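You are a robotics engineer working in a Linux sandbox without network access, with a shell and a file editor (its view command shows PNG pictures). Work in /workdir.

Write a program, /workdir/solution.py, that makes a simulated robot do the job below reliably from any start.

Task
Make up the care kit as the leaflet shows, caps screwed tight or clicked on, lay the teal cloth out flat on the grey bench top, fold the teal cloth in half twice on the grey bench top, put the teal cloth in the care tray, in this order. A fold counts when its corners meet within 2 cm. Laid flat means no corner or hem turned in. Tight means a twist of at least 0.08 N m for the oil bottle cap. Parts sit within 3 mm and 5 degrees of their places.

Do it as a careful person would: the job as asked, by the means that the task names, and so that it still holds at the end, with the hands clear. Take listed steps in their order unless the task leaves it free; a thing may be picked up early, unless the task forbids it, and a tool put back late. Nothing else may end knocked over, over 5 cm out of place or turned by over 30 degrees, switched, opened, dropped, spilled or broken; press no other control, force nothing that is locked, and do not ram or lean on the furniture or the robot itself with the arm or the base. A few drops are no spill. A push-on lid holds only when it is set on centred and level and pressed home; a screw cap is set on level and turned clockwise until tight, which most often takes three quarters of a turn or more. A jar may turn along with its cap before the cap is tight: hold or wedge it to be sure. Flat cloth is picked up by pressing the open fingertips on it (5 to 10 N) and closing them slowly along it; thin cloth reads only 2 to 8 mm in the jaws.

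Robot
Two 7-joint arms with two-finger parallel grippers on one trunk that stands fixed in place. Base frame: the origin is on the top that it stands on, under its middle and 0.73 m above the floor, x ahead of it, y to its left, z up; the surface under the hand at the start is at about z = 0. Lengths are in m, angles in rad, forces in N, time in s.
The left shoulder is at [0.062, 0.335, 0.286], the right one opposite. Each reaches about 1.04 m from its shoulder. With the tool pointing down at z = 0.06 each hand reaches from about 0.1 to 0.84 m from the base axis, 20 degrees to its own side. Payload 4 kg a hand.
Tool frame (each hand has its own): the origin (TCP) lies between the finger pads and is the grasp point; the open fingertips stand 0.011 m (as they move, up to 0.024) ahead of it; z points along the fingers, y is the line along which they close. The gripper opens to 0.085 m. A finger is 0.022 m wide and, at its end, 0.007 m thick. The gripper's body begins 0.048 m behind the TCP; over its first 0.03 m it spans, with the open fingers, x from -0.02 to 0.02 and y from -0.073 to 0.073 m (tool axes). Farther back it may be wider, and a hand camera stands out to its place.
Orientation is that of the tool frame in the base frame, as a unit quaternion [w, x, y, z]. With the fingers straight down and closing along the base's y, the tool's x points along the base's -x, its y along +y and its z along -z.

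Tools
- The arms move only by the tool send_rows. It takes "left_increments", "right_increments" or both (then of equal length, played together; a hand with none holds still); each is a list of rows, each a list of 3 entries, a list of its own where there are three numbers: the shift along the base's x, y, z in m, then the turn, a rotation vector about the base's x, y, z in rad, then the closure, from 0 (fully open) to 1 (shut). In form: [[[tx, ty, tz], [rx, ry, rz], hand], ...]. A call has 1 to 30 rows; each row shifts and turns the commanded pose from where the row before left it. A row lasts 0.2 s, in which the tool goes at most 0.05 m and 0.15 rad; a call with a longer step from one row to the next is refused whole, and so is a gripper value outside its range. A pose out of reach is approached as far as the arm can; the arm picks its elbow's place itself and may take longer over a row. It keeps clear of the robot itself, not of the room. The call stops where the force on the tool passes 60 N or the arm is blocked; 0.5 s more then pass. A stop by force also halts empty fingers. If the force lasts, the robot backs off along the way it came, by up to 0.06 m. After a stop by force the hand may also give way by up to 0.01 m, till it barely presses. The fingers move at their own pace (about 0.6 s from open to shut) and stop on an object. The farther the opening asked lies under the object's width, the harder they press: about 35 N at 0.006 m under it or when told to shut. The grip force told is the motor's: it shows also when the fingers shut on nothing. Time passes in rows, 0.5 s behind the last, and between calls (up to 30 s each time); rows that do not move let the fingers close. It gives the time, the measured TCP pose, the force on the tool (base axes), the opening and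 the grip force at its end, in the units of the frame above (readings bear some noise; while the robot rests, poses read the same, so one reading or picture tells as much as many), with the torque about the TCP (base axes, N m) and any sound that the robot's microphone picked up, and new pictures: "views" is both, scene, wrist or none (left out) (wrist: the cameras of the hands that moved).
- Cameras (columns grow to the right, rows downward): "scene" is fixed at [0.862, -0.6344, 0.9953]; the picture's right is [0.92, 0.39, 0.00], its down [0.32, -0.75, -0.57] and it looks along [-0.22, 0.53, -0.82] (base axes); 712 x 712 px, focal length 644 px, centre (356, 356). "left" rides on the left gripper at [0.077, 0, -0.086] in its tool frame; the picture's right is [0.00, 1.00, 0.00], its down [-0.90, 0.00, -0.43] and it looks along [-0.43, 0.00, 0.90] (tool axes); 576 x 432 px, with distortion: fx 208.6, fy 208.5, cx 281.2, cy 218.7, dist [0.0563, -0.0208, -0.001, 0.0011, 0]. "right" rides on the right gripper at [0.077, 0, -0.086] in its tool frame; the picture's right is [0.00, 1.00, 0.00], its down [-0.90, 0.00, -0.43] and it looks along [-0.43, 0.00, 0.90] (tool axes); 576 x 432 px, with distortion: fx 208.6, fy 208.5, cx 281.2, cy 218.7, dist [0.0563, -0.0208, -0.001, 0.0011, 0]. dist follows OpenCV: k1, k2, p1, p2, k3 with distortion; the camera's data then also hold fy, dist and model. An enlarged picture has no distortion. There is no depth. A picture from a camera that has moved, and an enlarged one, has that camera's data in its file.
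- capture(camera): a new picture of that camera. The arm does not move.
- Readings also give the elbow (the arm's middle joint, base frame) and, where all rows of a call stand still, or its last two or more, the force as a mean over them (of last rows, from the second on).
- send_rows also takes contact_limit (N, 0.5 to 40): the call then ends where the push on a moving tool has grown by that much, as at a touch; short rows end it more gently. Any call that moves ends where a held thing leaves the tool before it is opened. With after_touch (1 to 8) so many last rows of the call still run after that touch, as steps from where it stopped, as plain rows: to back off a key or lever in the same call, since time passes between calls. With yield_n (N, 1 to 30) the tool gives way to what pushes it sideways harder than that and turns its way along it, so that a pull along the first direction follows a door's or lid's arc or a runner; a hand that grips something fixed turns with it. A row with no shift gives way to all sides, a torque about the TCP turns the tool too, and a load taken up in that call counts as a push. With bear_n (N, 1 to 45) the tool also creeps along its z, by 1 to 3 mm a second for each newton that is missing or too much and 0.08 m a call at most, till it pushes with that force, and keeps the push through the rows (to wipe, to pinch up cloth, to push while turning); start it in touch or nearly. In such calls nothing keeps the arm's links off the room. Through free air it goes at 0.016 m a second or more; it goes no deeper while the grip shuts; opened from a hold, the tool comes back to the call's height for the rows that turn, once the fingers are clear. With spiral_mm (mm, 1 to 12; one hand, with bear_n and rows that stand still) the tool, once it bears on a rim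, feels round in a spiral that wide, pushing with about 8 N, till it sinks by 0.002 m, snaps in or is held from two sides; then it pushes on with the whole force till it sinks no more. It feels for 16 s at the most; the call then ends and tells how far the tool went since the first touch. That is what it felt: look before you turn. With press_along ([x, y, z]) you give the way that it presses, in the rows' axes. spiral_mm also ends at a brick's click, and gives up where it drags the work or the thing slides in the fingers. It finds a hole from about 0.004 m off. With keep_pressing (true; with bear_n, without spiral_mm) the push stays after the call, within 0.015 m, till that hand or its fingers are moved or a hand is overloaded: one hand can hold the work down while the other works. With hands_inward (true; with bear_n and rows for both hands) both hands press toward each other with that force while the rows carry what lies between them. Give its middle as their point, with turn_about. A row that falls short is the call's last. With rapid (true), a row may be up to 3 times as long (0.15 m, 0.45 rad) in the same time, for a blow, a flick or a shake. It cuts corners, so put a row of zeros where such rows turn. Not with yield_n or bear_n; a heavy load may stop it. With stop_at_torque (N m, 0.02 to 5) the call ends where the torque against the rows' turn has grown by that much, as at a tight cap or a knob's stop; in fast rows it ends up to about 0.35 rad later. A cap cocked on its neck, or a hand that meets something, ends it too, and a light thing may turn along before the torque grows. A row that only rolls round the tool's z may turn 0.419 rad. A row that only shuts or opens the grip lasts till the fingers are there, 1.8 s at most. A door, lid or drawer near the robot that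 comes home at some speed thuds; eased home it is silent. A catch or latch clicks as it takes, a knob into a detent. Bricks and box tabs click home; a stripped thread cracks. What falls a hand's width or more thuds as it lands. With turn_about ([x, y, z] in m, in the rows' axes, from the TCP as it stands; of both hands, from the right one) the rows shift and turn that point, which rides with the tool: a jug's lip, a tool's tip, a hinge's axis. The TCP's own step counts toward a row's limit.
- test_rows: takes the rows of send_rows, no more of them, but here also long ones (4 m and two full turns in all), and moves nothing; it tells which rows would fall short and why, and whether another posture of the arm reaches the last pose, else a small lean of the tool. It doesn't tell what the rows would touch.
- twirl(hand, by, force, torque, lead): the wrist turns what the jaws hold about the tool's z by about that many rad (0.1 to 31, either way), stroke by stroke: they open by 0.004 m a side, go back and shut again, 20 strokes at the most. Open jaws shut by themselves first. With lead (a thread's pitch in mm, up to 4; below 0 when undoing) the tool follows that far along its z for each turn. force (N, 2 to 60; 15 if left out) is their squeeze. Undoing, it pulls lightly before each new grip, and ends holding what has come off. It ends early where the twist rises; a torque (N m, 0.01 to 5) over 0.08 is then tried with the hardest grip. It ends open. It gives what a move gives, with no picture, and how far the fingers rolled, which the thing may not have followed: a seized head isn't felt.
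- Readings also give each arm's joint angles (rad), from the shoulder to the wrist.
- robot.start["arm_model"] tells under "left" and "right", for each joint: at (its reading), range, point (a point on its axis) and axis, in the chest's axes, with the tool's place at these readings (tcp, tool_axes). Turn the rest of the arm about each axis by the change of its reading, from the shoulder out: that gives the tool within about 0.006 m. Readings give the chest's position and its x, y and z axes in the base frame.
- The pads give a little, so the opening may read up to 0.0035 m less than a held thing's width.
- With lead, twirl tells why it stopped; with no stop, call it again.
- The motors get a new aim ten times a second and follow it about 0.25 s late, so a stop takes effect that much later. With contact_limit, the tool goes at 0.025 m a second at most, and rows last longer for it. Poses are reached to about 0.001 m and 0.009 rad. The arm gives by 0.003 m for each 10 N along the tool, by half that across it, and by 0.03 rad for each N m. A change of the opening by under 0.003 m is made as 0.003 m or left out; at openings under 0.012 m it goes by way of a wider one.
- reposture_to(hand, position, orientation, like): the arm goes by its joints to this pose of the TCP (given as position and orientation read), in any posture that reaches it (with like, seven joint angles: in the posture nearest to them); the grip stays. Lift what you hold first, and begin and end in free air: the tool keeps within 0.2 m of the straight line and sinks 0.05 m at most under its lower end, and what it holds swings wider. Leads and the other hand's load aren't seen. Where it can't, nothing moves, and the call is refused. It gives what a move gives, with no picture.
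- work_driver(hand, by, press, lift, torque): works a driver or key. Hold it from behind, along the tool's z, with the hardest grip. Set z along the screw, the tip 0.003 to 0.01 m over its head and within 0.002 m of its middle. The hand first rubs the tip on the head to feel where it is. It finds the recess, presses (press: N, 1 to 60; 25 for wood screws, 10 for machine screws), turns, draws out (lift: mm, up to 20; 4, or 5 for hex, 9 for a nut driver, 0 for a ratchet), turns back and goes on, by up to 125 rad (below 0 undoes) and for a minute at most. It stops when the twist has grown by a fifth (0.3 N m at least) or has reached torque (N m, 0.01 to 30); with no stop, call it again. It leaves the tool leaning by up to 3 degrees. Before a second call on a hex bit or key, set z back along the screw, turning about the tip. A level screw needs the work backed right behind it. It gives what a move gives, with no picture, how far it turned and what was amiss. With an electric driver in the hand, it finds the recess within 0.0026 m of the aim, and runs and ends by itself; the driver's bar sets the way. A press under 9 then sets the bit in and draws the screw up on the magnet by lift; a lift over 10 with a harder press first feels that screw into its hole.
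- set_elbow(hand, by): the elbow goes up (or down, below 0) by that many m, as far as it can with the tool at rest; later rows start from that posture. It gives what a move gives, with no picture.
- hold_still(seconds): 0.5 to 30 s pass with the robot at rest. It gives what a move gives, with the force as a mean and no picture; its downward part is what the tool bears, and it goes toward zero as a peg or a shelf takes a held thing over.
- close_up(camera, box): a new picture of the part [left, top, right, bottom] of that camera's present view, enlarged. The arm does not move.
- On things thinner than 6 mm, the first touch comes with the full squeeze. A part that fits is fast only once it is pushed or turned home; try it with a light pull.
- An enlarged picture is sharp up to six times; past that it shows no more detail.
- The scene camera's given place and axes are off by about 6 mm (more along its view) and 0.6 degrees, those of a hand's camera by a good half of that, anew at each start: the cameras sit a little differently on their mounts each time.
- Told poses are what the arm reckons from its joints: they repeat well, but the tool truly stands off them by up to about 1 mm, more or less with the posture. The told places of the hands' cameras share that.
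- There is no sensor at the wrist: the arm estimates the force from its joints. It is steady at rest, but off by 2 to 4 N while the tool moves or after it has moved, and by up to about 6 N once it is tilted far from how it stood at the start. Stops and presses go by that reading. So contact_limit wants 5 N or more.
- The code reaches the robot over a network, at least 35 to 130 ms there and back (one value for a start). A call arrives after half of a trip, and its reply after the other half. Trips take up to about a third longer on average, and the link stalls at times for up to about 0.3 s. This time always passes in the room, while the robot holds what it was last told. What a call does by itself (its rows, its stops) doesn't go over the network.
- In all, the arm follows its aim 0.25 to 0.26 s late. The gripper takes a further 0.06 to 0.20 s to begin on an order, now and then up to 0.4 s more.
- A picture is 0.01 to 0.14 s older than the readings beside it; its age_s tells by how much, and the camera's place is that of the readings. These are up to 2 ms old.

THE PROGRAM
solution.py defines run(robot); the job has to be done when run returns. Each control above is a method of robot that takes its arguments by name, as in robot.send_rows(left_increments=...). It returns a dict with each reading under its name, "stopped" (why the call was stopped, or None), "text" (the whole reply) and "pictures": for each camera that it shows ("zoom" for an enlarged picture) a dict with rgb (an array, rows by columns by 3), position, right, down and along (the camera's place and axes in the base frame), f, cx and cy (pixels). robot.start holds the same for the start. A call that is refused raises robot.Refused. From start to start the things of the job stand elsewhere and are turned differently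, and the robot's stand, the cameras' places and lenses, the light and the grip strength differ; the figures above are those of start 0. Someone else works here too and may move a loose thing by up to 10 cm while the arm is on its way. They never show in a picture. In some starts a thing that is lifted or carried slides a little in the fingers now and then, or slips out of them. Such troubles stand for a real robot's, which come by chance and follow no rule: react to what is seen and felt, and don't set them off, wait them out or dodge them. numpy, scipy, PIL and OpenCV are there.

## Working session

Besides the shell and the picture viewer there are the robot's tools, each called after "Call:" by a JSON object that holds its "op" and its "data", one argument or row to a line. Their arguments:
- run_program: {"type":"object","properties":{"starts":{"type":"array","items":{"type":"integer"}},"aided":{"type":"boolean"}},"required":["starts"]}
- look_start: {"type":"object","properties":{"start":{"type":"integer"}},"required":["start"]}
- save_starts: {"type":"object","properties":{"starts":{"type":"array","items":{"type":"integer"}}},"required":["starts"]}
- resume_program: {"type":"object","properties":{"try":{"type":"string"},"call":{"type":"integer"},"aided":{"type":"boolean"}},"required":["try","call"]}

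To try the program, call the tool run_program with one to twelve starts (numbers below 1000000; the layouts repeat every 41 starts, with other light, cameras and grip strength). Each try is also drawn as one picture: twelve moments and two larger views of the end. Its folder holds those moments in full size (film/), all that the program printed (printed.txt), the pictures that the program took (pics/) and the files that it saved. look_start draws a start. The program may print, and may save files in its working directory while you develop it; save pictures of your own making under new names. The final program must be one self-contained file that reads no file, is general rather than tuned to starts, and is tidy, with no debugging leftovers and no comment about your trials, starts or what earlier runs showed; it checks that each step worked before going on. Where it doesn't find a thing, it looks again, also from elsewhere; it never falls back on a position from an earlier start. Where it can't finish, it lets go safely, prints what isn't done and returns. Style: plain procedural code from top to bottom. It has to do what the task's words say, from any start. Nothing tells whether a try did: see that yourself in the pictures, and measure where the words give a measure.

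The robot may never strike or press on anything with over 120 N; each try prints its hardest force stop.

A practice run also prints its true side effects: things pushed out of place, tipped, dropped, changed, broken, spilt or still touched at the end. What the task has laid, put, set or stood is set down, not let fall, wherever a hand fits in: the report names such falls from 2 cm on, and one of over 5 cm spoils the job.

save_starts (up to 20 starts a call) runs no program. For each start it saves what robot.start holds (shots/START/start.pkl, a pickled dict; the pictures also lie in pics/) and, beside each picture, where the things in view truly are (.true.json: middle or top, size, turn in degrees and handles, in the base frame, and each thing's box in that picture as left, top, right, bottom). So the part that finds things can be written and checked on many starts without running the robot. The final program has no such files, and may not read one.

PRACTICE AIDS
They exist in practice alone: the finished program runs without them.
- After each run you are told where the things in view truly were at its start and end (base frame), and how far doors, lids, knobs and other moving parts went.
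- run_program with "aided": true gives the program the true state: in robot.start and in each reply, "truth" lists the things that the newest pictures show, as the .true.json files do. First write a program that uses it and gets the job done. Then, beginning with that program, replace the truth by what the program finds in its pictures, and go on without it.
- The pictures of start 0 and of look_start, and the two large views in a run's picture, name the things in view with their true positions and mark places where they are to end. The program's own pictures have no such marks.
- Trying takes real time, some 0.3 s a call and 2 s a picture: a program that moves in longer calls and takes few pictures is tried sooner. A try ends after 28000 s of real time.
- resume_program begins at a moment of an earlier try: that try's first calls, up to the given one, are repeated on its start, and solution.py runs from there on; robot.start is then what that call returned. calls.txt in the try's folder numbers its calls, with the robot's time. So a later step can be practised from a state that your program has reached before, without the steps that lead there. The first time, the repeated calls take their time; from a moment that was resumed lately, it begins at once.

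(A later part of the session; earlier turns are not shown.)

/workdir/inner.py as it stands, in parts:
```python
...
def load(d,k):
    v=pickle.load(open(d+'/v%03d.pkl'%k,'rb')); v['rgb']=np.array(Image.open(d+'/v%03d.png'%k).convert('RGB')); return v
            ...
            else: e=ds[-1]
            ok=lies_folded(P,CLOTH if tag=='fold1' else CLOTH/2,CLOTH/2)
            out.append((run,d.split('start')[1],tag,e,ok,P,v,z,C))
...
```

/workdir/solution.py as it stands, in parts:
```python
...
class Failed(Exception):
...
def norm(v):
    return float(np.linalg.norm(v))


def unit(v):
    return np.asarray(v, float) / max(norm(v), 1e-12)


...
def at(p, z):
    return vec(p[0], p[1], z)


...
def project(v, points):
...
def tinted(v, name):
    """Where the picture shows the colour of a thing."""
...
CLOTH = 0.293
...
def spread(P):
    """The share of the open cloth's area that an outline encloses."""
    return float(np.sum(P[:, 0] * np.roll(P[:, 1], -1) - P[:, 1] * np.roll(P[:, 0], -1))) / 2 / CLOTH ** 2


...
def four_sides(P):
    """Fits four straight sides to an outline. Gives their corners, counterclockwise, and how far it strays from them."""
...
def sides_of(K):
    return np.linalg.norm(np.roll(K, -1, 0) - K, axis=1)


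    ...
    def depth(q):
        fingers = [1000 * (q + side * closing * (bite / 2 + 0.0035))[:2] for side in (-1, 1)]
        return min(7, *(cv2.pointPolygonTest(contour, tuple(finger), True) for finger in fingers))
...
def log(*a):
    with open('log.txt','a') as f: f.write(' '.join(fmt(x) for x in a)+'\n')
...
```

View /workdir/tmp/m.png

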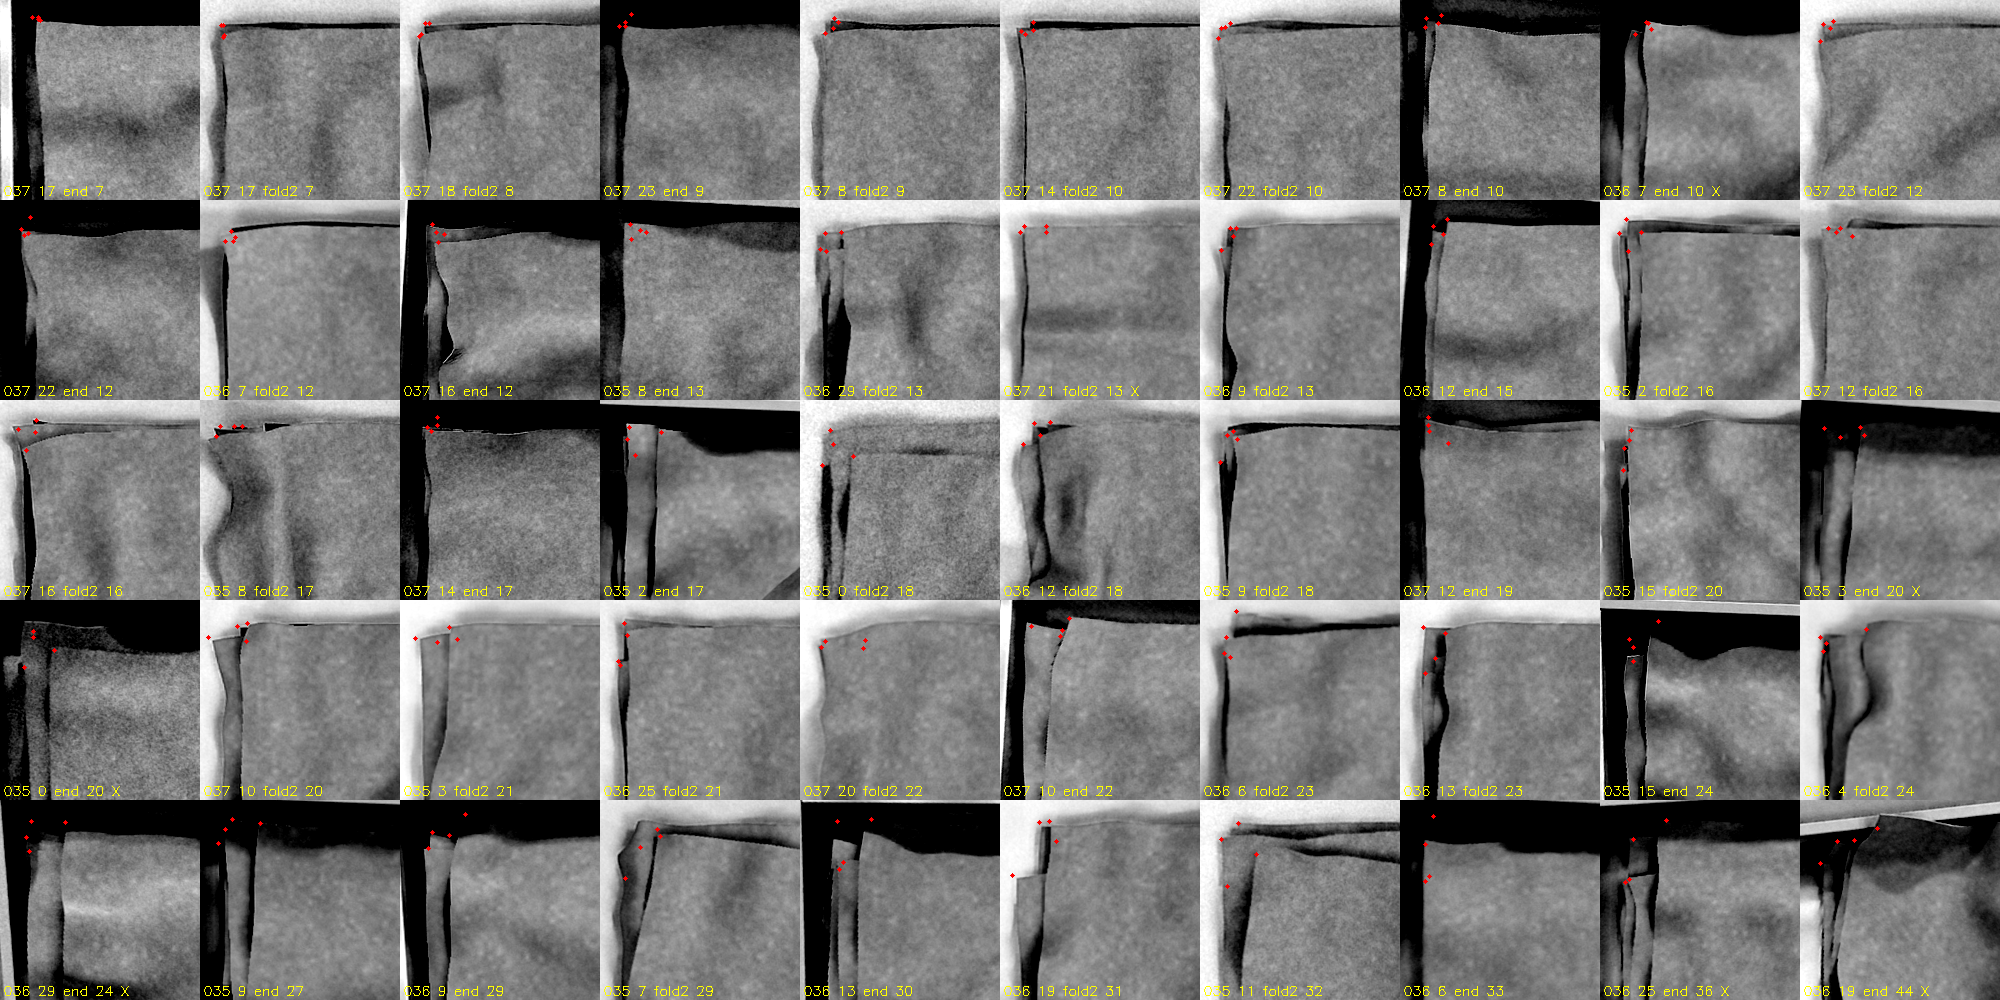

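```bash
cd /workdir && cat > inner3.py <<'EOF'
import sys,pickle,numpy as np,cv2
exec(open('/workdir/solution.py').read())
out=pickle.load(open('tmp/inner.pkl','rb'))
def fanning(v,P,corner,z,thr):
    K=four_sides(P)[0]; k=np.argmin(np.linalg.norm(K-corner,axis=1))
    sides=unit(K[k-1]-K[k]),unit(K[k-3]-K[k]); depth=np.arange(-0.012,0.035,0.0005); insets=[]
    for across,along in (sides,sides[::-1]):
        uv=project(v,at(K[k],z)+depth[:,None,None]*across+np.arange(0.016,0.04,0.0005)[:,None]*along).astype(np.float32)
        light,cloth=(cv2.remap(image,uv[...,0],uv[...,1],cv2.INTER_LINEAR) for image in (np.log(v['rgb'][...,1].astype(np.float32)+2),tinted(v,'cloth')))
        step=abs(ndimage.gaussian_filter(light,(1.3,3),order=(1,0)))
        edges=(step>thr)&(step==ndimage.maximum_filter1d(step,7,axis=0))
        insets.append(max(0,np.median((depth[:,None]*edges-~edges).max(0)-depth[np.argmax(cloth>0.5,0)])))
    return insets
for tags in (('fold2',),('end',),('fold1',)):
  for run,s,tag,e,ok,P,v,z,C in sorted(out,key=lambda o:o[3]):
    if tag not in tags or e>0.05 or run<'035': continue
    if tag=='fold1':
        o=np.argsort(-C[:,1]); cs=[C[o[:2]].mean(0),C[o[2:]].mean(0)]; tr=[norm((C[o[0]]-C[o[1]])[:2]),norm((C[o[2]]-C[o[3]])[:2])]
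    else: cs=[C.mean(0)]; tr=[max(norm((a-b)[:2]) for a in C for b in C)]
    print(run,s.rjust(2),tag,'%3d'%(1000*e),'X' if not ok else ' ',*['| xy %2d '%(1000*t)+' '.join('(%2d %2d)'%tuple(np.round(1000*np.array(fanning(v,P,c*(1,1,0),z,thr)))) for thr in (0.012,0.018,0.026)) for c,t in zip(cs,tr)])
EOF
python3 inner3.py
```

```text
Traceback (most recent call last):
  File "/workdir/inner3.py", line 20, in <module>
    print(run,s.rjust(2),tag,'%3d'%(1000*e),'X' if not ok else ' ',*['| xy %2d '%(1000*t)+' '.join('(%2d %2d)'%tuple(np.round(1000*np.array(fanning(v,P,c*(1,1,0),z,thr)))) for thr in (0.012,0.018,0.026)) for c,t in zip(cs,tr)])
                                                                                          ~~~~~~~~^^^^^^^^^^^^^^^^^^^^^^^^^^^^^^^^^^^^^^^^^^^^^^^^^^^^^^^^^^^^^^^^^^^^^^^^^^^^^^^^^^^^^^^^^^^^^^^^^^^^^^^^^
  File "/workdir/inner3.py", line 20, in <genexpr>
    print(run,s.rjust(2),tag,'%3d'%(1000*e),'X' if not ok else ' ',*['| xy %2d '%(1000*t)+' '.join('(%2d %2d)'%tuple(np.round(1000*np.array(fanning(v,P,c*(1,1,0),z,thr)))) for thr in (0.012,0.018,0.026)) for c,t in zip(cs,tr)])
                                                                                                                                            ~~~~~~~^^^^^^^^^^^^^^^^^^^^^
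  File "/workdir/inner3.py", line 9, in fanning
    light,cloth=(cv2.remap(image,uv[...,0],uv[...,1],cv2.INTER_LINEAR) for image in (np.log(v['rgb'][...,1].astype(np.float32)+2),tinted(v,'cloth')))
                                                                                                                                  ~~~~~~^^^^^^^^^^^
  File "<string>", line 529, in tinted
KeyError: 'left'
```

```bash
cd /workdir && sed -i "s/            ok=lies_folded/            tinted(v,'cloth'); v['tints']={'cloth':v['tints']['cloth']}; ok=lies_folded/" inner.py && python3 inner.py 035 036 037 >/dev/null && python3 inner3.py
```

```text
037 17 fold2   7   | xy  6 ( 3 23) ( 3  1) ( 3  1)
037 18 fold2   8   | xy  8 ( 4 16) ( 3  3) ( 3  3)
037  8 fold2   9   | xy  8 (10 15) ( 3  0) ( 3  0)
037 14 fold2  10   | xy  7 (14  2) ( 4  1) ( 4  1)
037 22 fold2  10   | xy  9 ( 5  1) ( 5  0) ( 5  0)
037 23 fold2  12   | xy 12 ( 5 26) ( 4  0) ( 4  0)
036  7 fold2  12   | xy  5 ( 2  3) ( 2  2) ( 2  2)
036 29 fold2  13   | xy 13 (12 13) ( 0 12) ( 0  5)
037 21 fold2  13 X | xy 13 ( 0  1) ( 0  1) ( 0  1)
036  9 fold2  13   | xy 13 ( 0  4) ( 0  3) ( 0  3)
035  2 fold2  16   | xy 16 ( 6 10) ( 6 10) ( 6  7)
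037 12 fold2  16   | xy 12 ( 4  1) ( 4  1) ( 4  0)
037 16 fold2  16   | xy 16 ( 5 10) ( 5  3) ( 5  3)
035  8 fold2  17   | xy 13 (19 26) ( 2 21) ( 1  0)
035  0 fold2  18   | xy 17 (15 19) (15 14) ( 0 14)
036 12 fold2  18   | xy 17 (20 34) ( 0 13) ( 0 12)
035  9 fold2  18   | xy 17 ( 3  9) ( 3  7) ( 3  7)
035 15 fold2  20   | xy 20 ( 1 30) ( 0  4) ( 0  4)
037 10 fold2  20   | xy 20 ( 0 10) ( 0  9) ( 0  9)
035  3 fold2  21   | xy 21 ( 0 13) ( 0 13) ( 0 13)
036 25 fold2  21   | xy 21 ( 2  6) ( 2  6) ( 2  6)
037 20 fold2  22   | xy 22 ( 0  0) ( 0  0) ( 0  0)
036  6 fold2  23   | xy 23 ( 8  2) ( 8  2) ( 8  2)
036 13 fold2  23   | xy 23 ( 0 11) ( 0 11) ( 0 11)
036  4 fold2  24   | xy 23 ( 0 34) ( 0 33) ( 0 23)
035  7 fold2  29   | xy 29 ( 5 14) ( 5 14) ( 5 14)
036 19 fold2  31   | xy 31 ( 0 15) ( 0 14) ( 0 14)
035 11 fold2  32   | xy 32 (13 16) ( 9 16) ( 7 16)
037 17 end   7   | xy  4 ( 9 13) ( 0  8) ( 0  8)
037 23 end   9   | xy  8 ( 3  3) ( 3  2) ( 3  2)
037  8 end  10   | xy 10 ( 5  7) ( 2  4) ( 2  4)
036  7 end  10 X | xy  8 (14 11) ( 1 11) ( 1 11)
037 22 end  12   | xy  9 (19  6) ( 7  4) ( 7  4)
037 16 end  12   | xy  9 ( 7 19) ( 7  9) ( 7  9)
035  8 end  13   | xy  8 (21  0) ( 5  0) ( 4  0)
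036 12 end  15   | xy 15 ( 1  8) ( 0  8) ( 0  8)
037 14 end  17   | xy  7 (21  5) (13  4) ( 4  4)
035  2 end  17   | xy 17 ( 6 15) ( 6 15) ( 4 15)
037 12 end  19   | xy 15 (12  0) ( 3  0) ( 3  0)
035  3 end  20 X | xy 20 (21 16) (16 16) (12 15)
035  0 end  20 X | xy 19 (26 22) (22 12) (12 12)
037 10 end  22   | xy 19 ( 0 16) ( 0 14) ( 0 14)
035 15 end  24   | xy 24 (30 11) (27 11) (15 11)
036 29 end  24 X | xy 24 (17 19) ( 9 19) ( 9 13)
035  9 end  27   | xy 24 (14 17) (13 17) ( 0 17)
036  9 end  29   | xy 25 (26 13) ( 7 13) ( 6 13)
036 13 end  30   | xy 30 (10 17) ( 9 17) ( 9 17)
036  6 end  33   | xy 32 (18  0) (10  0) (10  0)
036 25 end  36 X | xy 36 (11 15) (11 15) (10 15)
036 19 end  44 X | xy 34 (30 13) (20 13) ( 0 13)
037 22 fold1   4   | xy  3 ( 4  0) ( 2  0) ( 0  0) | xy  4 ( 1  3) ( 0  3) ( 0  3)
036  9 fold1   4   | xy  3 ( 0  0) ( 0  0) ( 0  0) | xy  2 ( 0  2) ( 0  2) ( 0  2)
037 20 fold1   5   | xy  3 ( 7  0) ( 7  0) ( 7  0) | xy  5 ( 3  5) ( 3  0) ( 3  0)
035  8 fold1   5   | xy  4 ( 9  0) ( 2  0) ( 2  0) | xy  1 ( 6 18) ( 0  2) ( 0  2)
036 29 fold1   6   | xy  6 ( 4  0) ( 4  0) ( 4  0) | xy  5 ( 1 10) ( 0 10) ( 0 10)
037 17 fold1   7   | xy  6 ( 8 18) ( 7  0) ( 7  0) | xy  3 ( 9 29) ( 0  2) ( 0  1)
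037 14 fold1   8   | xy  4 (14  9) ( 5  0) ( 5  0) | xy  2 (13 27) ( 0  2) ( 0  2)
036  4 fold1   9   | xy  9 ( 1  0) ( 0  0) ( 0  0) | xy  8 ( 0  7) ( 0  7) ( 0  7)
037 16 fold1   9   | xy  6 ( 2  0) ( 0  0) ( 0  0) | xy  9 ( 1 15) ( 0  0) ( 0  0)
037 18 fold1  10   | xy 10 ( 2  0) ( 0  0) ( 0  0) | xy  4 ( 0 16) ( 0  0) ( 0  0)
037 10 fold1  10   | xy 10 ( 1  3) ( 0  0) ( 0  0) | xy  5 ( 0  6) ( 0  6) ( 0  6)
037 23 fold1  10   | xy  5 ( 1  0) ( 0  0) ( 0  0) | xy  9 ( 3  0) ( 2  0) ( 2  0)
036 12 fold1  11   | xy 10 ( 3  0) ( 0  0) ( 0  0) | xy  5 ( 0  3) ( 0  3) ( 0  3)
035  0 fold1  13   | xy  9 (27 23) ( 0  0) ( 0  0) | xy 13 (28 25) ( 0  2) ( 0  0)
035  3 fold1  13   | xy 10 ( 0  1) ( 0  0) ( 0  0) | xy 12 ( 0  7) ( 0  7) ( 0  7)
035  2 fold1  13   | xy 13 ( 9  0) ( 0  0) ( 0  0) | xy  8 ( 0  0) ( 0  0) ( 0  0)
035 15 fold1  16   | xy  6 ( 2  0) ( 1  0) ( 1  0) | xy 16 ( 3 13) ( 0 13) ( 0  1)
037 21 fold1  16   | xy  4 ( 2  0) ( 2  0) ( 2  0) | xy 12 ( 7  3) ( 7  2) ( 7  1)
036  7 fold1  16   | xy 13 (11 19) ( 0  0) ( 0  0) | xy  6 ( 0  8) ( 0  7) ( 0  3)
036 25 fold1  17   | xy 16 ( 8  0) ( 0  0) ( 0  0) | xy  9 ( 0 10) ( 0  0) ( 0  0)
037  8 fold1  17   | xy  8 ( 3  0) ( 3  0) ( 3  0) | xy  9 ( 5  0) ( 4  0) ( 4  0)
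036  6 fold1  18   | xy 18 (14  0) (14  0) (14  0) | xy 12 ( 0  6) ( 0  6) ( 0  5)
036 11 fold1  19   | xy 18 (20  4) ( 0  0) ( 0  0) | xy 19 ( 0 22) ( 0  0) ( 0  0)
037 12 fold1  19   | xy  1 ( 1  0) ( 0  0) ( 0  0) | xy 16 ( 0  0) ( 0  0) ( 0  0)
035  7 fold1  19   | xy 19 ( 0  9) ( 0  8) ( 0  8) | xy  1 ( 0  9) ( 0  6) ( 0  4)
036 13 fold1  20   | xy 20 (20  0) (20  0) (20  0) | xy  8 ( 0 11) ( 0 10) ( 0 10)
036 19 fold1  22   | xy 22 (16  0) (16  0) (16  0) | xy 12 ( 7 12) ( 6 12) ( 6 12)
035 11 fold1  24   | xy 24 (16  0) ( 0  0) ( 0  0) | xy 19 ( 0  0) ( 0  0) ( 0  0)
035  9 fold1  25   | xy 22 (22  0) (22  0) ( 0  0) | xy  5 ( 0  0) ( 0  0) ( 0  0)
035  1 fold1  33 X | xy 12 ( 0 10) ( 0 10) ( 0 10) | xy 33 (17 28) ( 0  0) ( 0  0)
```

```bash
cd /workdir && python3 - <<'EOF'
import glob,re
for run in ('034','035','036','037'):
  for d in sorted(glob.glob('runs/%s_start*'%run)):
    L=open(d+'/log.txt').read().split('\n'); g=f2=None
    for i,l in enumerate(L):
        if l.startswith('GAPS'): g=l[:22]; sq=re.search(r'gap \S+ (\S+)',L[i-2]); 
        if l.startswith('FOLDED'): fo=l
        if l.startswith('TRUTH') and l.split()[2]=='fold2': f2=re.search(r'(\d+)\.0\]',l).group(1)
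        if l.startswith('TRUTH') and l.split()[2]=='end': print(run,d.split('start')[1],g,sq and sq.group(1),'fold2',f2,'end',re.search(r'pairs (\[.*?\])',l).group(1))
EOF
python3 - <<'EOF'
import pickle,numpy as np
exec(open('/workdir/solution.py').read())
for run,s,tag,e,ok,P,v,z,C in sorted(pickle.load(open('/workdir/tmp/inner.pkl','rb')),key=lambda o:o[3]):
    if not ok:
        K,stray=four_sides(P); print(run,s,tag,int(1000*e),np.round(1000*(np.sort(sides_of(K))-CLOTH/2)),round(1000*stray,1),round(spread(P),3))
EOF
grep -h -A12 "TRUTH.* end " runs/037_start{8,17,22,23,14,16}/log.txt | grep -E "TRUTH|GAPS" | cut -c1-60; for s in 8 14 16 17 22 23; do awk '/TRUTH.* end /{p=1} p' runs/037_start$s/log.txt | grep -E "TRUTH|GAPS" | cut -c1-40 | head -5 | tr '\n' ';'; echo; done
```

```text
034 13 GAPS (0.0032 0.0024) ( None fold2 19 end [6.0, 10.0, 13.0, 167.0, 173.0, 176.0]
034 8 GAPS (0.0056 0.0024) ( None fold2 31 end [17.0, 19.0, 21.0, 144.0, 148.0, 159.0]
035 0 GAPS (0.0025 0.0029) ( 34.9 fold2 18 end [8.0, 13.0, 16.0, 18.0, 18.0, 21.0]
035 1 GAPS (0.0027 0.0016) ( 30.6 fold2 148 end [15.0, 77.0, 81.0, 124.0, 144.0, 156.0]
035 11 GAPS (0.0025 0.0025) ( 31.3 fold2 32 end [8.0, 14.0, 22.0, 129.0, 143.0, 150.0]
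035 15 GAPS (0.0108 0.0033) ( 23.4 fold2 21 end [5.0, 17.0, 17.0, 21.0, 23.0, 24.0]
035 2 GAPS (0.0036 0.0027) ( 28.3 fold2 16 end [6.0, 10.0, 15.0, 16.0, 18.0, 18.0]
035 3 GAPS (0.0112 0.0032) ( 34.8 fold2 21 end [7.0, 10.0, 12.0, 12.0, 18.0, 21.0]
035 7 GAPS (0.0019 0.0019) ( 39.9 fold2 30 end [13.0, 65.0, 91.0, 95.0, 116.0, 119.0]
035 8 GAPS (0.0029 0.0032) ( 32.9 fold2 17 end [4.0, 8.0, 8.0, 8.0, 12.0, 13.0]
035 9 GAPS (0.0061 0.0029) ( 31.5 fold2 19 end [6.0, 11.0, 16.0, 16.0, 19.0, 27.0]
036 11 GAPS (0.0017 0.002) ([ 32.1 fold2 125 end [13.0, 13.0, 23.0, 127.0, 140.0, 147.0]
036 12 GAPS (0.0092 0.0029) ( 41.4 fold2 19 end [8.0, 9.0, 9.0, 9.0, 11.0, 16.0]
036 13 GAPS (0.0024 0.0024) ( 27.9 fold2 23 end [4.0, 19.0, 25.0, 26.0, 28.0, 31.0]
036 19 GAPS (0.0115 0.0026) ( 22.9 fold2 32 end [15.0, 18.0, 21.0, 24.0, 39.0, 45.0]
036 25 GAPS (0.002 0.0024) ([ 38.2 fold2 21 end [2.0, 19.0, 21.0, 22.0, 35.0, 37.0]
036 29 GAPS (0.0056 0.0032) ( 34.2 fold2 13 end [7.0, 9.0, 16.0, 18.0, 22.0, 25.0]
036 4 GAPS (0.0032 0.0029) ( 27.7 fold2 25 end [2.0, 3.0, 3.0, 82.0, 84.0, 85.0]
036 6 GAPS (0.0029 0.0029) ( 24.1 fold2 23 end [3.0, 18.0, 20.0, 21.0, 31.0, 34.0]
036 7 GAPS (0.0028 0.0031) ( 39.8 fold2 12 end [3.0, 4.0, 5.0, 9.0, 10.0, 10.0]
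036 9 GAPS (0.0099 0.0032) ( 32.5 fold2 14 end [9.0, 11.0, 14.0, 17.0, 20.0, 29.0]
037 10 GAPS (0.0104 0.0029) ( 41.7 fold2 21 end [3.0, 7.0, 10.0, 17.0, 18.0, 22.0]
037 12 GAPS (0.0059 0.0029) ( 41.0 fold2 17 end [4.0, 11.0, 12.0, 13.0, 15.0, 19.0]
037 14 GAPS (0.0044 0.0032) ( 29.4 fold2 10 end [3.0, 7.0, 11.0, 11.0, 17.0, 18.0]
037 16 GAPS (0.0047 0.0031) ( 33.0 fold2 17 end [4.0, 9.0, 10.0, 10.0, 10.0, 13.0]
037 17 GAPS (0.0107 0.0027) ( 33.5 fold2 8 end [1.0, 3.0, 4.0, 6.0, 6.0, 7.0]
037 20 GAPS (0.0048 0.0019) ( 21.3 fold2 22 end [4.0, 87.0, 89.0, 99.0, 184.0, 186.0]
037 22 GAPS (0.0038 0.0032) ( 26.5 fold2 10 end [3.0, 7.0, 7.0, 8.0, 10.0, 12.0]
037 23 GAPS (0.0048 0.0032) ( 21.0 fold2 12 end [3.0, 4.0, 4.0, 7.0, 7.0, 9.0]
037 8 GAPS (0.0067 0.0032) ( 32.7 fold2 10 end [5.0, 8.0, 8.0, 8.0, 9.0, 10.0]
036 7 end 10 [-17.  -5.  -2.  -1.] 7.6 0.226
037 21 fold2 13 [-2. -1.  2.  6.] 10.9 0.253
035 3 end 20 [-7. -1.  1.  3.] 9.4 0.244
035 0 end 20 [-7. -4.  0.  1.] 10.4 0.239
036 29 end 24 [-16.  -3.   3.   4.] 4.7 0.238
035 1 fold1 33 [ -8.   6. 148. 153.] 12.4 0.504
036 25 end 36 [-2. -1. -1. 16.] 7.0 0.258
036 19 end 44 [-18.  -1.   5.  11.] 9.0 0.242
036 4 end 84 [-24.  -4.   1.  11.] 7.4 0.231
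035 7 end 119 [-10.  -4.  21.  55.] 9.5 0.285
036 11 fold2 124 [-6. -1. 15. 22.] 4.2 0.275
036 11 end 147 [-14.   5.  11.  53.] 22.2 0.294
035 1 fold2 148 [-17.   5.  14.  33.] 11.0 0.276
035 11 end 149 [-7. -5. 10. 16.] 12.1 0.256
035 1 end 156 [-25.  -1.   7.  39.] 13.8 0.264
037 20 end 185 [-6.  1. 16. 52.] 11.9 0.293
TRUTH 8 end A0.25 0.26 0.026 pairs [5.0, 8.0, 8.0, 8.0, 9.0,
TRUTH 8 one A0.25 0.26 0.026 pairs [5.0, 8.0, 8.0, 8.0, 9.0,
TRUTH 17 end A0.24 0.25 0.032 pairs [1.0, 3.0, 4.0, 6.0, 6.0
TRUTH 17 one A0.25 0.25 0.032 pairs [1.0, 3.0, 4.0, 6.0, 6.0
TRUTH 22 end A0.24 0.25 0.032 pairs [3.0, 7.0, 7.0, 8.0, 10.
TRUTH 22 one A0.25 0.25 0.032 pairs [3.0, 7.0, 7.0, 8.0, 10.
TRUTH 23 end A0.24 0.25 0.027 pairs [3.0, 4.0, 4.0, 7.0, 7.0
TRUTH 23 one A0.25 0.25 0.027 pairs [3.0, 4.0, 4.0, 7.0, 7.0
TRUTH 14 end A0.25 0.26 0.023 pairs [3.0, 7.0, 11.0, 11.0, 1
TRUTH 14 one A0.25 0.26 0.023 pairs [3.0, 7.0, 11.0, 11.0, 1
TRUTH 16 end A0.23 0.23 0.037 pairs [4.0, 9.0, 10.0, 10.0, 1
TRUTH 16 one A0.24 0.23 0.037 pairs [4.0, 9.0, 10.0, 10.0, 1
TRUTH 8 end A0.25 0.26 0.026 pairs [5.0,;TRUTH 8 one A0.25 0.26 0.026 pairs [5.0,;
TRUTH 14 end A0.25 0.26 0.023 pairs [3.0;TRUTH 14 one A0.25 0.26 0.023 pairs [3.0;
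TRUTH 16 end A0.23 0.23 0.037 pairs [4.0;TRUTH 16 one A0.24 0.23 0.037 pairs [4.0;
TRUTH 17 end A0.24 0.25 0.032 pairs [1.0;TRUTH 17 one A0.25 0.25 0.032 pairs [1.0;GAPS (0.0035) ([0.9, 0.9, 0.2]) 0.052 7;TRUTH 17 ends A0.22 0.23 0.04 pairs [16.;
TRUTH 22 end A0.24 0.25 0.032 pairs [3.0;TRUTH 22 one A0.25 0.25 0.032 pairs [3.0;GAPS (0.0024) ([1.5, -0.1, 0.1]) 0.052 7;TRUTH 22 ends A0.23 0.23 0.038 pairs [10;GAPS (0.0077 0.0) ([0.3, 0.1, 0.1] [0.5,;
TRUTH 23 end A0.24 0.25 0.027 pairs [3.0;TRUTH 23 one A0.25 0.25 0.027 pairs [3.0;GAPS (0.0024) ([-0.2, 0.4, 0.8]) 0.052 7;TRUTH 23 ends A0.31 0.3 0.048 pairs [12.;
```

```bash
cd /workdir && cat tmp/wi.py; python3 tmp/wi.py
```

```text
import sys,numpy as np
exec(open('/workdir/solution.py').read())
out=[]
def trace(k,*a):
    if k=='WAYSIN': out.append(a[0])
for yaw in range(-180,180,15):
  for xy in ((.51,.22),(.565,.34)):
    S.update(tray=(vec(*xy,0),rot(EZ*np.radians(yaw)))); S['things']={n:seat_of(n) for n in NAMES}
    legs=ways_in(.142,.054)[0]; w=out[-1][0]
    print(yaw,xy,'cost %.2f'%w[0],w[1],'way %.0f room %.4f apart %.3f skew %.2f'%(np.degrees(w[2]),*w[3:]),[np.round([1000*room(p) for p in points_of(h,legs[1:])]).astype(int).tolist() for h in HANDS],np.round([arm_span(h,*legs[-1][h][:2]) for h in HANDS],2))
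-180 (0.51, 0.22) cost -0.10 [0.65, 0.55] way -90 room 0.0040 apart 0.049 skew 0.00 [[162, 109, 36, 14, 6, 4], [89, 106, 37, 18, 7, 7]] [0.7  0.58]
-180 (0.565, 0.34) cost 0.90 [0.65, 0.42] way -90 room 0.0013 apart 0.034 skew 0.00 [[120, 111, 37, 13, 2, 1], [29, 15, 1, 13, 6, 2]] [0.7 0.7]
-165 (0.51, 0.22) cost -0.23 [0.65, 0.55] way -75 room 0.0027 apart 0.053 skew 0.00 [[160, 108, 35, 15, 5, 3], [92, 93, 37, 18, 7, 7]] [0.69 0.53]
-165 (0.565, 0.34) cost 7.60 [0.42, 0.65] way -75 room -0.0130 apart 0.038 skew 0.00 [[100, 110, 37, 13, 1, 2], [0, -13, 35, 14, 2, 2]] [0.68 0.65]
-150 (0.51, 0.22) cost -0.42 [0.65, 0.65] way -60 room 0.0023 apart 0.063 skew 0.00 [[144, 108, 35, 14, 2, 2], [87, 88, 35, 14, 2, 2]] [0.67 0.48]
-150 (0.565, 0.34) cost -0.39 [0.65, 0.55] way -60 room 0.0065 apart 0.040 skew 0.09 [[72, 66, 37, 19, 8, 7], [105, 88, 37, 18, 7, 7]] [0.69 0.63]
-135 (0.51, 0.22) cost -0.55 [0.65, 0.65] way -45 room 0.0023 apart 0.063 skew 0.00 [[117, 108, 35, 14, 2, 2], [88, 89, 35, 14, 2, 2]] [0.64 0.47]
-135 (0.565, 0.34) cost -0.54 [0.65, 0.55] way -45 room 0.0038 apart 0.049 skew 0.05 [[41, 40, 36, 16, 5, 4], [106, 83, 37, 18, 7, 7]] [0.69 0.62]
-120 (0.51, 0.22) cost -0.68 [0.65, 0.65] way -30 room 0.0023 apart 0.063 skew 0.00 [[122, 101, 35, 14, 2, 2], [82, 84, 35, 14, 2, 2]] [0.6  0.48]
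-120 (0.565, 0.34) cost -0.68 [0.65, 0.65] way -30 room 0.0023 apart 0.063 skew 0.00 [[69, 57, 29, 14, 3, 2], [121, 106, 35, 14, 2, 2]] [0.68 0.6 ]
-105 (0.51, 0.22) cost -0.81 [0.65, 0.65] way -15 room 0.0023 apart 0.063 skew 0.00 [[117, 101, 35, 14, 2, 2], [89, 88, 35, 14, 2, 2]] [0.55 0.51]
-105 (0.565, 0.34) cost -0.81 [0.65, 0.65] way -15 room 0.0023 apart 0.063 skew 0.00 [[126, 106, 35, 14, 2, 2], [133, 108, 35, 14, 2, 2]] [0.64 0.63]
-90 (0.51, 0.22) cost -0.94 [0.65, 0.65] way 0 room 0.0023 apart 0.063 skew 0.00 [[107, 101, 35, 14, 2, 2], [107, 103, 35, 14, 2, 2]] [0.49 0.56]
-90 (0.565, 0.34) cost -0.94 [0.65, 0.65] way 0 room 0.0023 apart 0.063 skew 0.00 [[110, 87, 35, 14, 2, 2], [151, 108, 35, 14, 2, 2]] [0.59 0.68]
-75 (0.51, 0.22) cost -0.81 [0.65, 0.65] way 15 room 0.0023 apart 0.063 skew 0.00 [[89, 88, 35, 14, 2, 2], [136, 108, 35, 14, 2, 2]] [0.43 0.63]
-75 (0.565, 0.34) cost -0.42 [0.65, 0.65] way 15 room 0.0023 apart 0.060 skew 0.16 [[102, 85, 35, 14, 2, 2], [159, 108, 35, 15, 3, 3]] [0.53 0.69]
-60 (0.51, 0.22) cost -0.68 [0.65, 0.65] way 30 room 0.0023 apart 0.063 skew 0.00 [[82, 84, 35, 14, 2, 2], [159, 108, 35, 14, 2, 2]] [0.37 0.69]
-60 (0.565, 0.34) cost -0.33 [0.3, 0.55] way -60 room 0.0055 apart 0.018 skew 0.00 [[93, 50, 22, 17, 6, 6], [109, 88, 37, 18, 7, 7]] [0.63 0.59]
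-45 (0.51, 0.22) cost -0.46 [0.3, 0.55] way -45 room 0.0055 apart 0.018 skew 0.00 [[92, 50, 22, 17, 6, 6], [88, 89, 37, 18, 7, 7]] [0.57 0.46]
-45 (0.565, 0.34) cost -0.46 [0.3, 0.55] way -45 room 0.0055 apart 0.018 skew 0.00 [[63, 50, 22, 17, 6, 6], [132, 108, 37, 18, 7, 7]] [0.62 0.58]
-30 (0.51, 0.22) cost -0.59 [0.3, 0.55] way -30 room 0.0055 apart 0.018 skew 0.00 [[92, 50, 22, 17, 6, 6], [93, 95, 37, 18, 7, 7]] [0.56 0.48]
-30 (0.565, 0.34) cost -0.59 [0.3, 0.55] way -30 room 0.0055 apart 0.018 skew 0.00 [[67, 50, 22, 17, 6, 6], [137, 108, 37, 18, 7, 7]] [0.62 0.6 ]
-15 (0.51, 0.22) cost -0.72 [0.3, 0.55] way -15 room 0.0055 apart 0.018 skew 0.00 [[92, 50, 22, 17, 6, 6], [109, 108, 37, 18, 7, 7]] [0.54 0.53]
-15 (0.565, 0.34) cost -0.72 [0.3, 0.55] way -15 room 0.0055 apart 0.018 skew 0.00 [[92, 50, 22, 17, 6, 6], [154, 108, 37, 18, 7, 7]] [0.6  0.65]
0 (0.51, 0.22) cost -0.85 [0.3, 0.55] way 0 room 0.0055 apart 0.018 skew 0.00 [[92, 50, 22, 17, 6, 6], [136, 108, 37, 18, 7, 7]] [0.51 0.59]
0 (0.565, 0.34) cost -0.59 [0.3, 0.65] way 0 room 0.0023 apart 0.028 skew 0.00 [[92, 50, 22, 17, 6, 6], [159, 108, 35, 14, 2, 2]] [0.58 0.69]
15 (0.51, 0.22) cost -0.72 [0.3, 0.55] way 15 room 0.0055 apart 0.018 skew 0.00 [[92, 50, 22, 17, 6, 6], [159, 108, 37, 18, 7, 7]] [0.48 0.66]
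15 (0.565, 0.34) cost -0.20 [0.3, 0.55] way -75 room 0.0065 apart 0.018 skew 0.00 [[109, 81, 37, 22, 11, 11], [80, 47, 37, 18, 7, 7]] [0.67 0.61]
30 (0.51, 0.22) cost -0.53 [0.55, 0.55] way -60 room 0.0065 apart 0.042 skew 0.00 [[108, 81, 37, 18, 7, 7], [80, 47, 37, 18, 7, 7]] [0.69 0.48]
30 (0.565, 0.34) cost -0.33 [0.3, 0.55] way -60 room 0.0065 apart 0.018 skew 0.00 [[106, 81, 37, 22, 11, 11], [80, 47, 37, 18, 7, 7]] [0.68 0.6 ]
45 (0.51, 0.22) cost -0.71 [0.55, 0.55] way -45 room 0.0065 apart 0.042 skew 0.00 [[108, 81, 37, 18, 7, 7], [80, 47, 37, 18, 7, 7]] [0.67 0.49]
45 (0.565, 0.34) cost -0.46 [0.3, 0.55] way -45 room 0.0065 apart 0.018 skew 0.00 [[67, 73, 37, 22, 11, 11], [80, 47, 37, 18, 7, 7]] [0.67 0.62]
60 (0.51, 0.22) cost -0.84 [0.55, 0.55] way -30 room 0.0065 apart 0.042 skew 0.00 [[108, 81, 37, 18, 7, 7], [80, 47, 37, 18, 7, 7]] [0.64 0.53]
60 (0.565, 0.34) cost -0.71 [0.42, 0.55] way -30 room 0.0065 apart 0.028 skew 0.00 [[50, 44, 37, 21, 10, 10], [80, 47, 37, 18, 7, 7]] [0.69 0.65]
75 (0.51, 0.22) cost -0.97 [0.55, 0.55] way -15 room 0.0065 apart 0.042 skew 0.00 [[108, 81, 37, 18, 7, 7], [80, 47, 37, 18, 7, 7]] [0.6  0.58]
75 (0.565, 0.34) cost -0.73 [0.65, 0.65] way -15 room 0.0023 apart 0.063 skew 0.02 [[82, 62, 23, 14, 2, 2], [80, 47, 35, 14, 2, 2]] [0.69 0.67]
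90 (0.51, 0.22) cost -1.10 [0.55, 0.55] way -0 room 0.0065 apart 0.042 skew 0.00 [[108, 81, 37, 18, 7, 7], [80, 47, 37, 18, 7, 7]] [0.56 0.64]
90 (0.565, 0.34) cost -0.57 [0.55, 0.55] way -0 room 0.0044 apart 0.043 skew 0.24 [[108, 81, 37, 18, 7, 7], [80, 47, 37, 17, 5, 4]] [0.64 0.7 ]
105 (0.51, 0.22) cost -0.61 [0.55, 0.55] way 15 room 0.0065 apart 0.042 skew 0.02 [[108, 81, 37, 18, 7, 7], [80, 47, 37, 18, 7, 7]] [0.5 0.7]
105 (0.565, 0.34) cost 0.02 [0.55, 0.55] way 15 room 0.0055 apart 0.040 skew 0.46 [[108, 81, 37, 18, 7, 7], [80, 47, 37, 19, 5, 5]] [0.59 0.7 ]
120 (0.51, 0.22) cost -0.42 [0.55, 0.65] way 30 room 0.0046 apart 0.043 skew 0.20 [[108, 81, 37, 18, 7, 7], [80, 47, 36, 17, 5, 5]] [0.44 0.7 ]
120 (0.565, 0.34) cost 2.25 [0.55, 0.65] way 30 room 0.0060 apart 0.039 skew 0.43 [[108, 81, 37, 18, 7, 7], [79, 47, 37, 19, 6, 6]] [0.54 0.75]
135 (0.51, 0.22) cost -0.16 [0.55, 0.65] way 45 room 0.0065 apart 0.032 skew 0.34 [[108, 81, 37, 18, 7, 7], [80, 47, 37, 20, 8, 8]] [0.38 0.7 ]
135 (0.565, 0.34) cost 5.39 [0.55, 0.65] way 45 room 0.0065 apart 0.032 skew 0.37 [[108, 81, 37, 18, 7, 7], [79, 46, 37, 20, 8, 8]] [0.48 0.81]
150 (0.51, 0.22) cost -0.04 [0.65, 0.55] way -120 room 0.0030 apart 0.052 skew 0.01 [[161, 109, 36, 11, 5, 3], [22, 8, 34, 18, 7, 7]] [0.69 0.68]
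150 (0.565, 0.34) cost 4.80 [0.65, 0.3] way -120 room -0.0005 apart 0.067 skew 0.29 [[160, 110, 37, 8, 5, 2], [101, 71, 27, 10, 0, 0]] [0.69 0.74]
165 (0.51, 0.22) cost 7.70 [0.65, 0.65] way -15 room -0.0147 apart 0.063 skew 0.00 [[122, 107, 35, 14, 2, 2], [120, 67, -4, -10, -13, -15]] [0.6  0.56]
165 (0.565, 0.34) cost 3.36 [0.65, 0.3] way -105 room -0.0012 apart 0.061 skew 0.17 [[155, 111, 36, 8, 4, 0], [75, 49, 17, 8, -1, -1]] [0.7  0.71]
```

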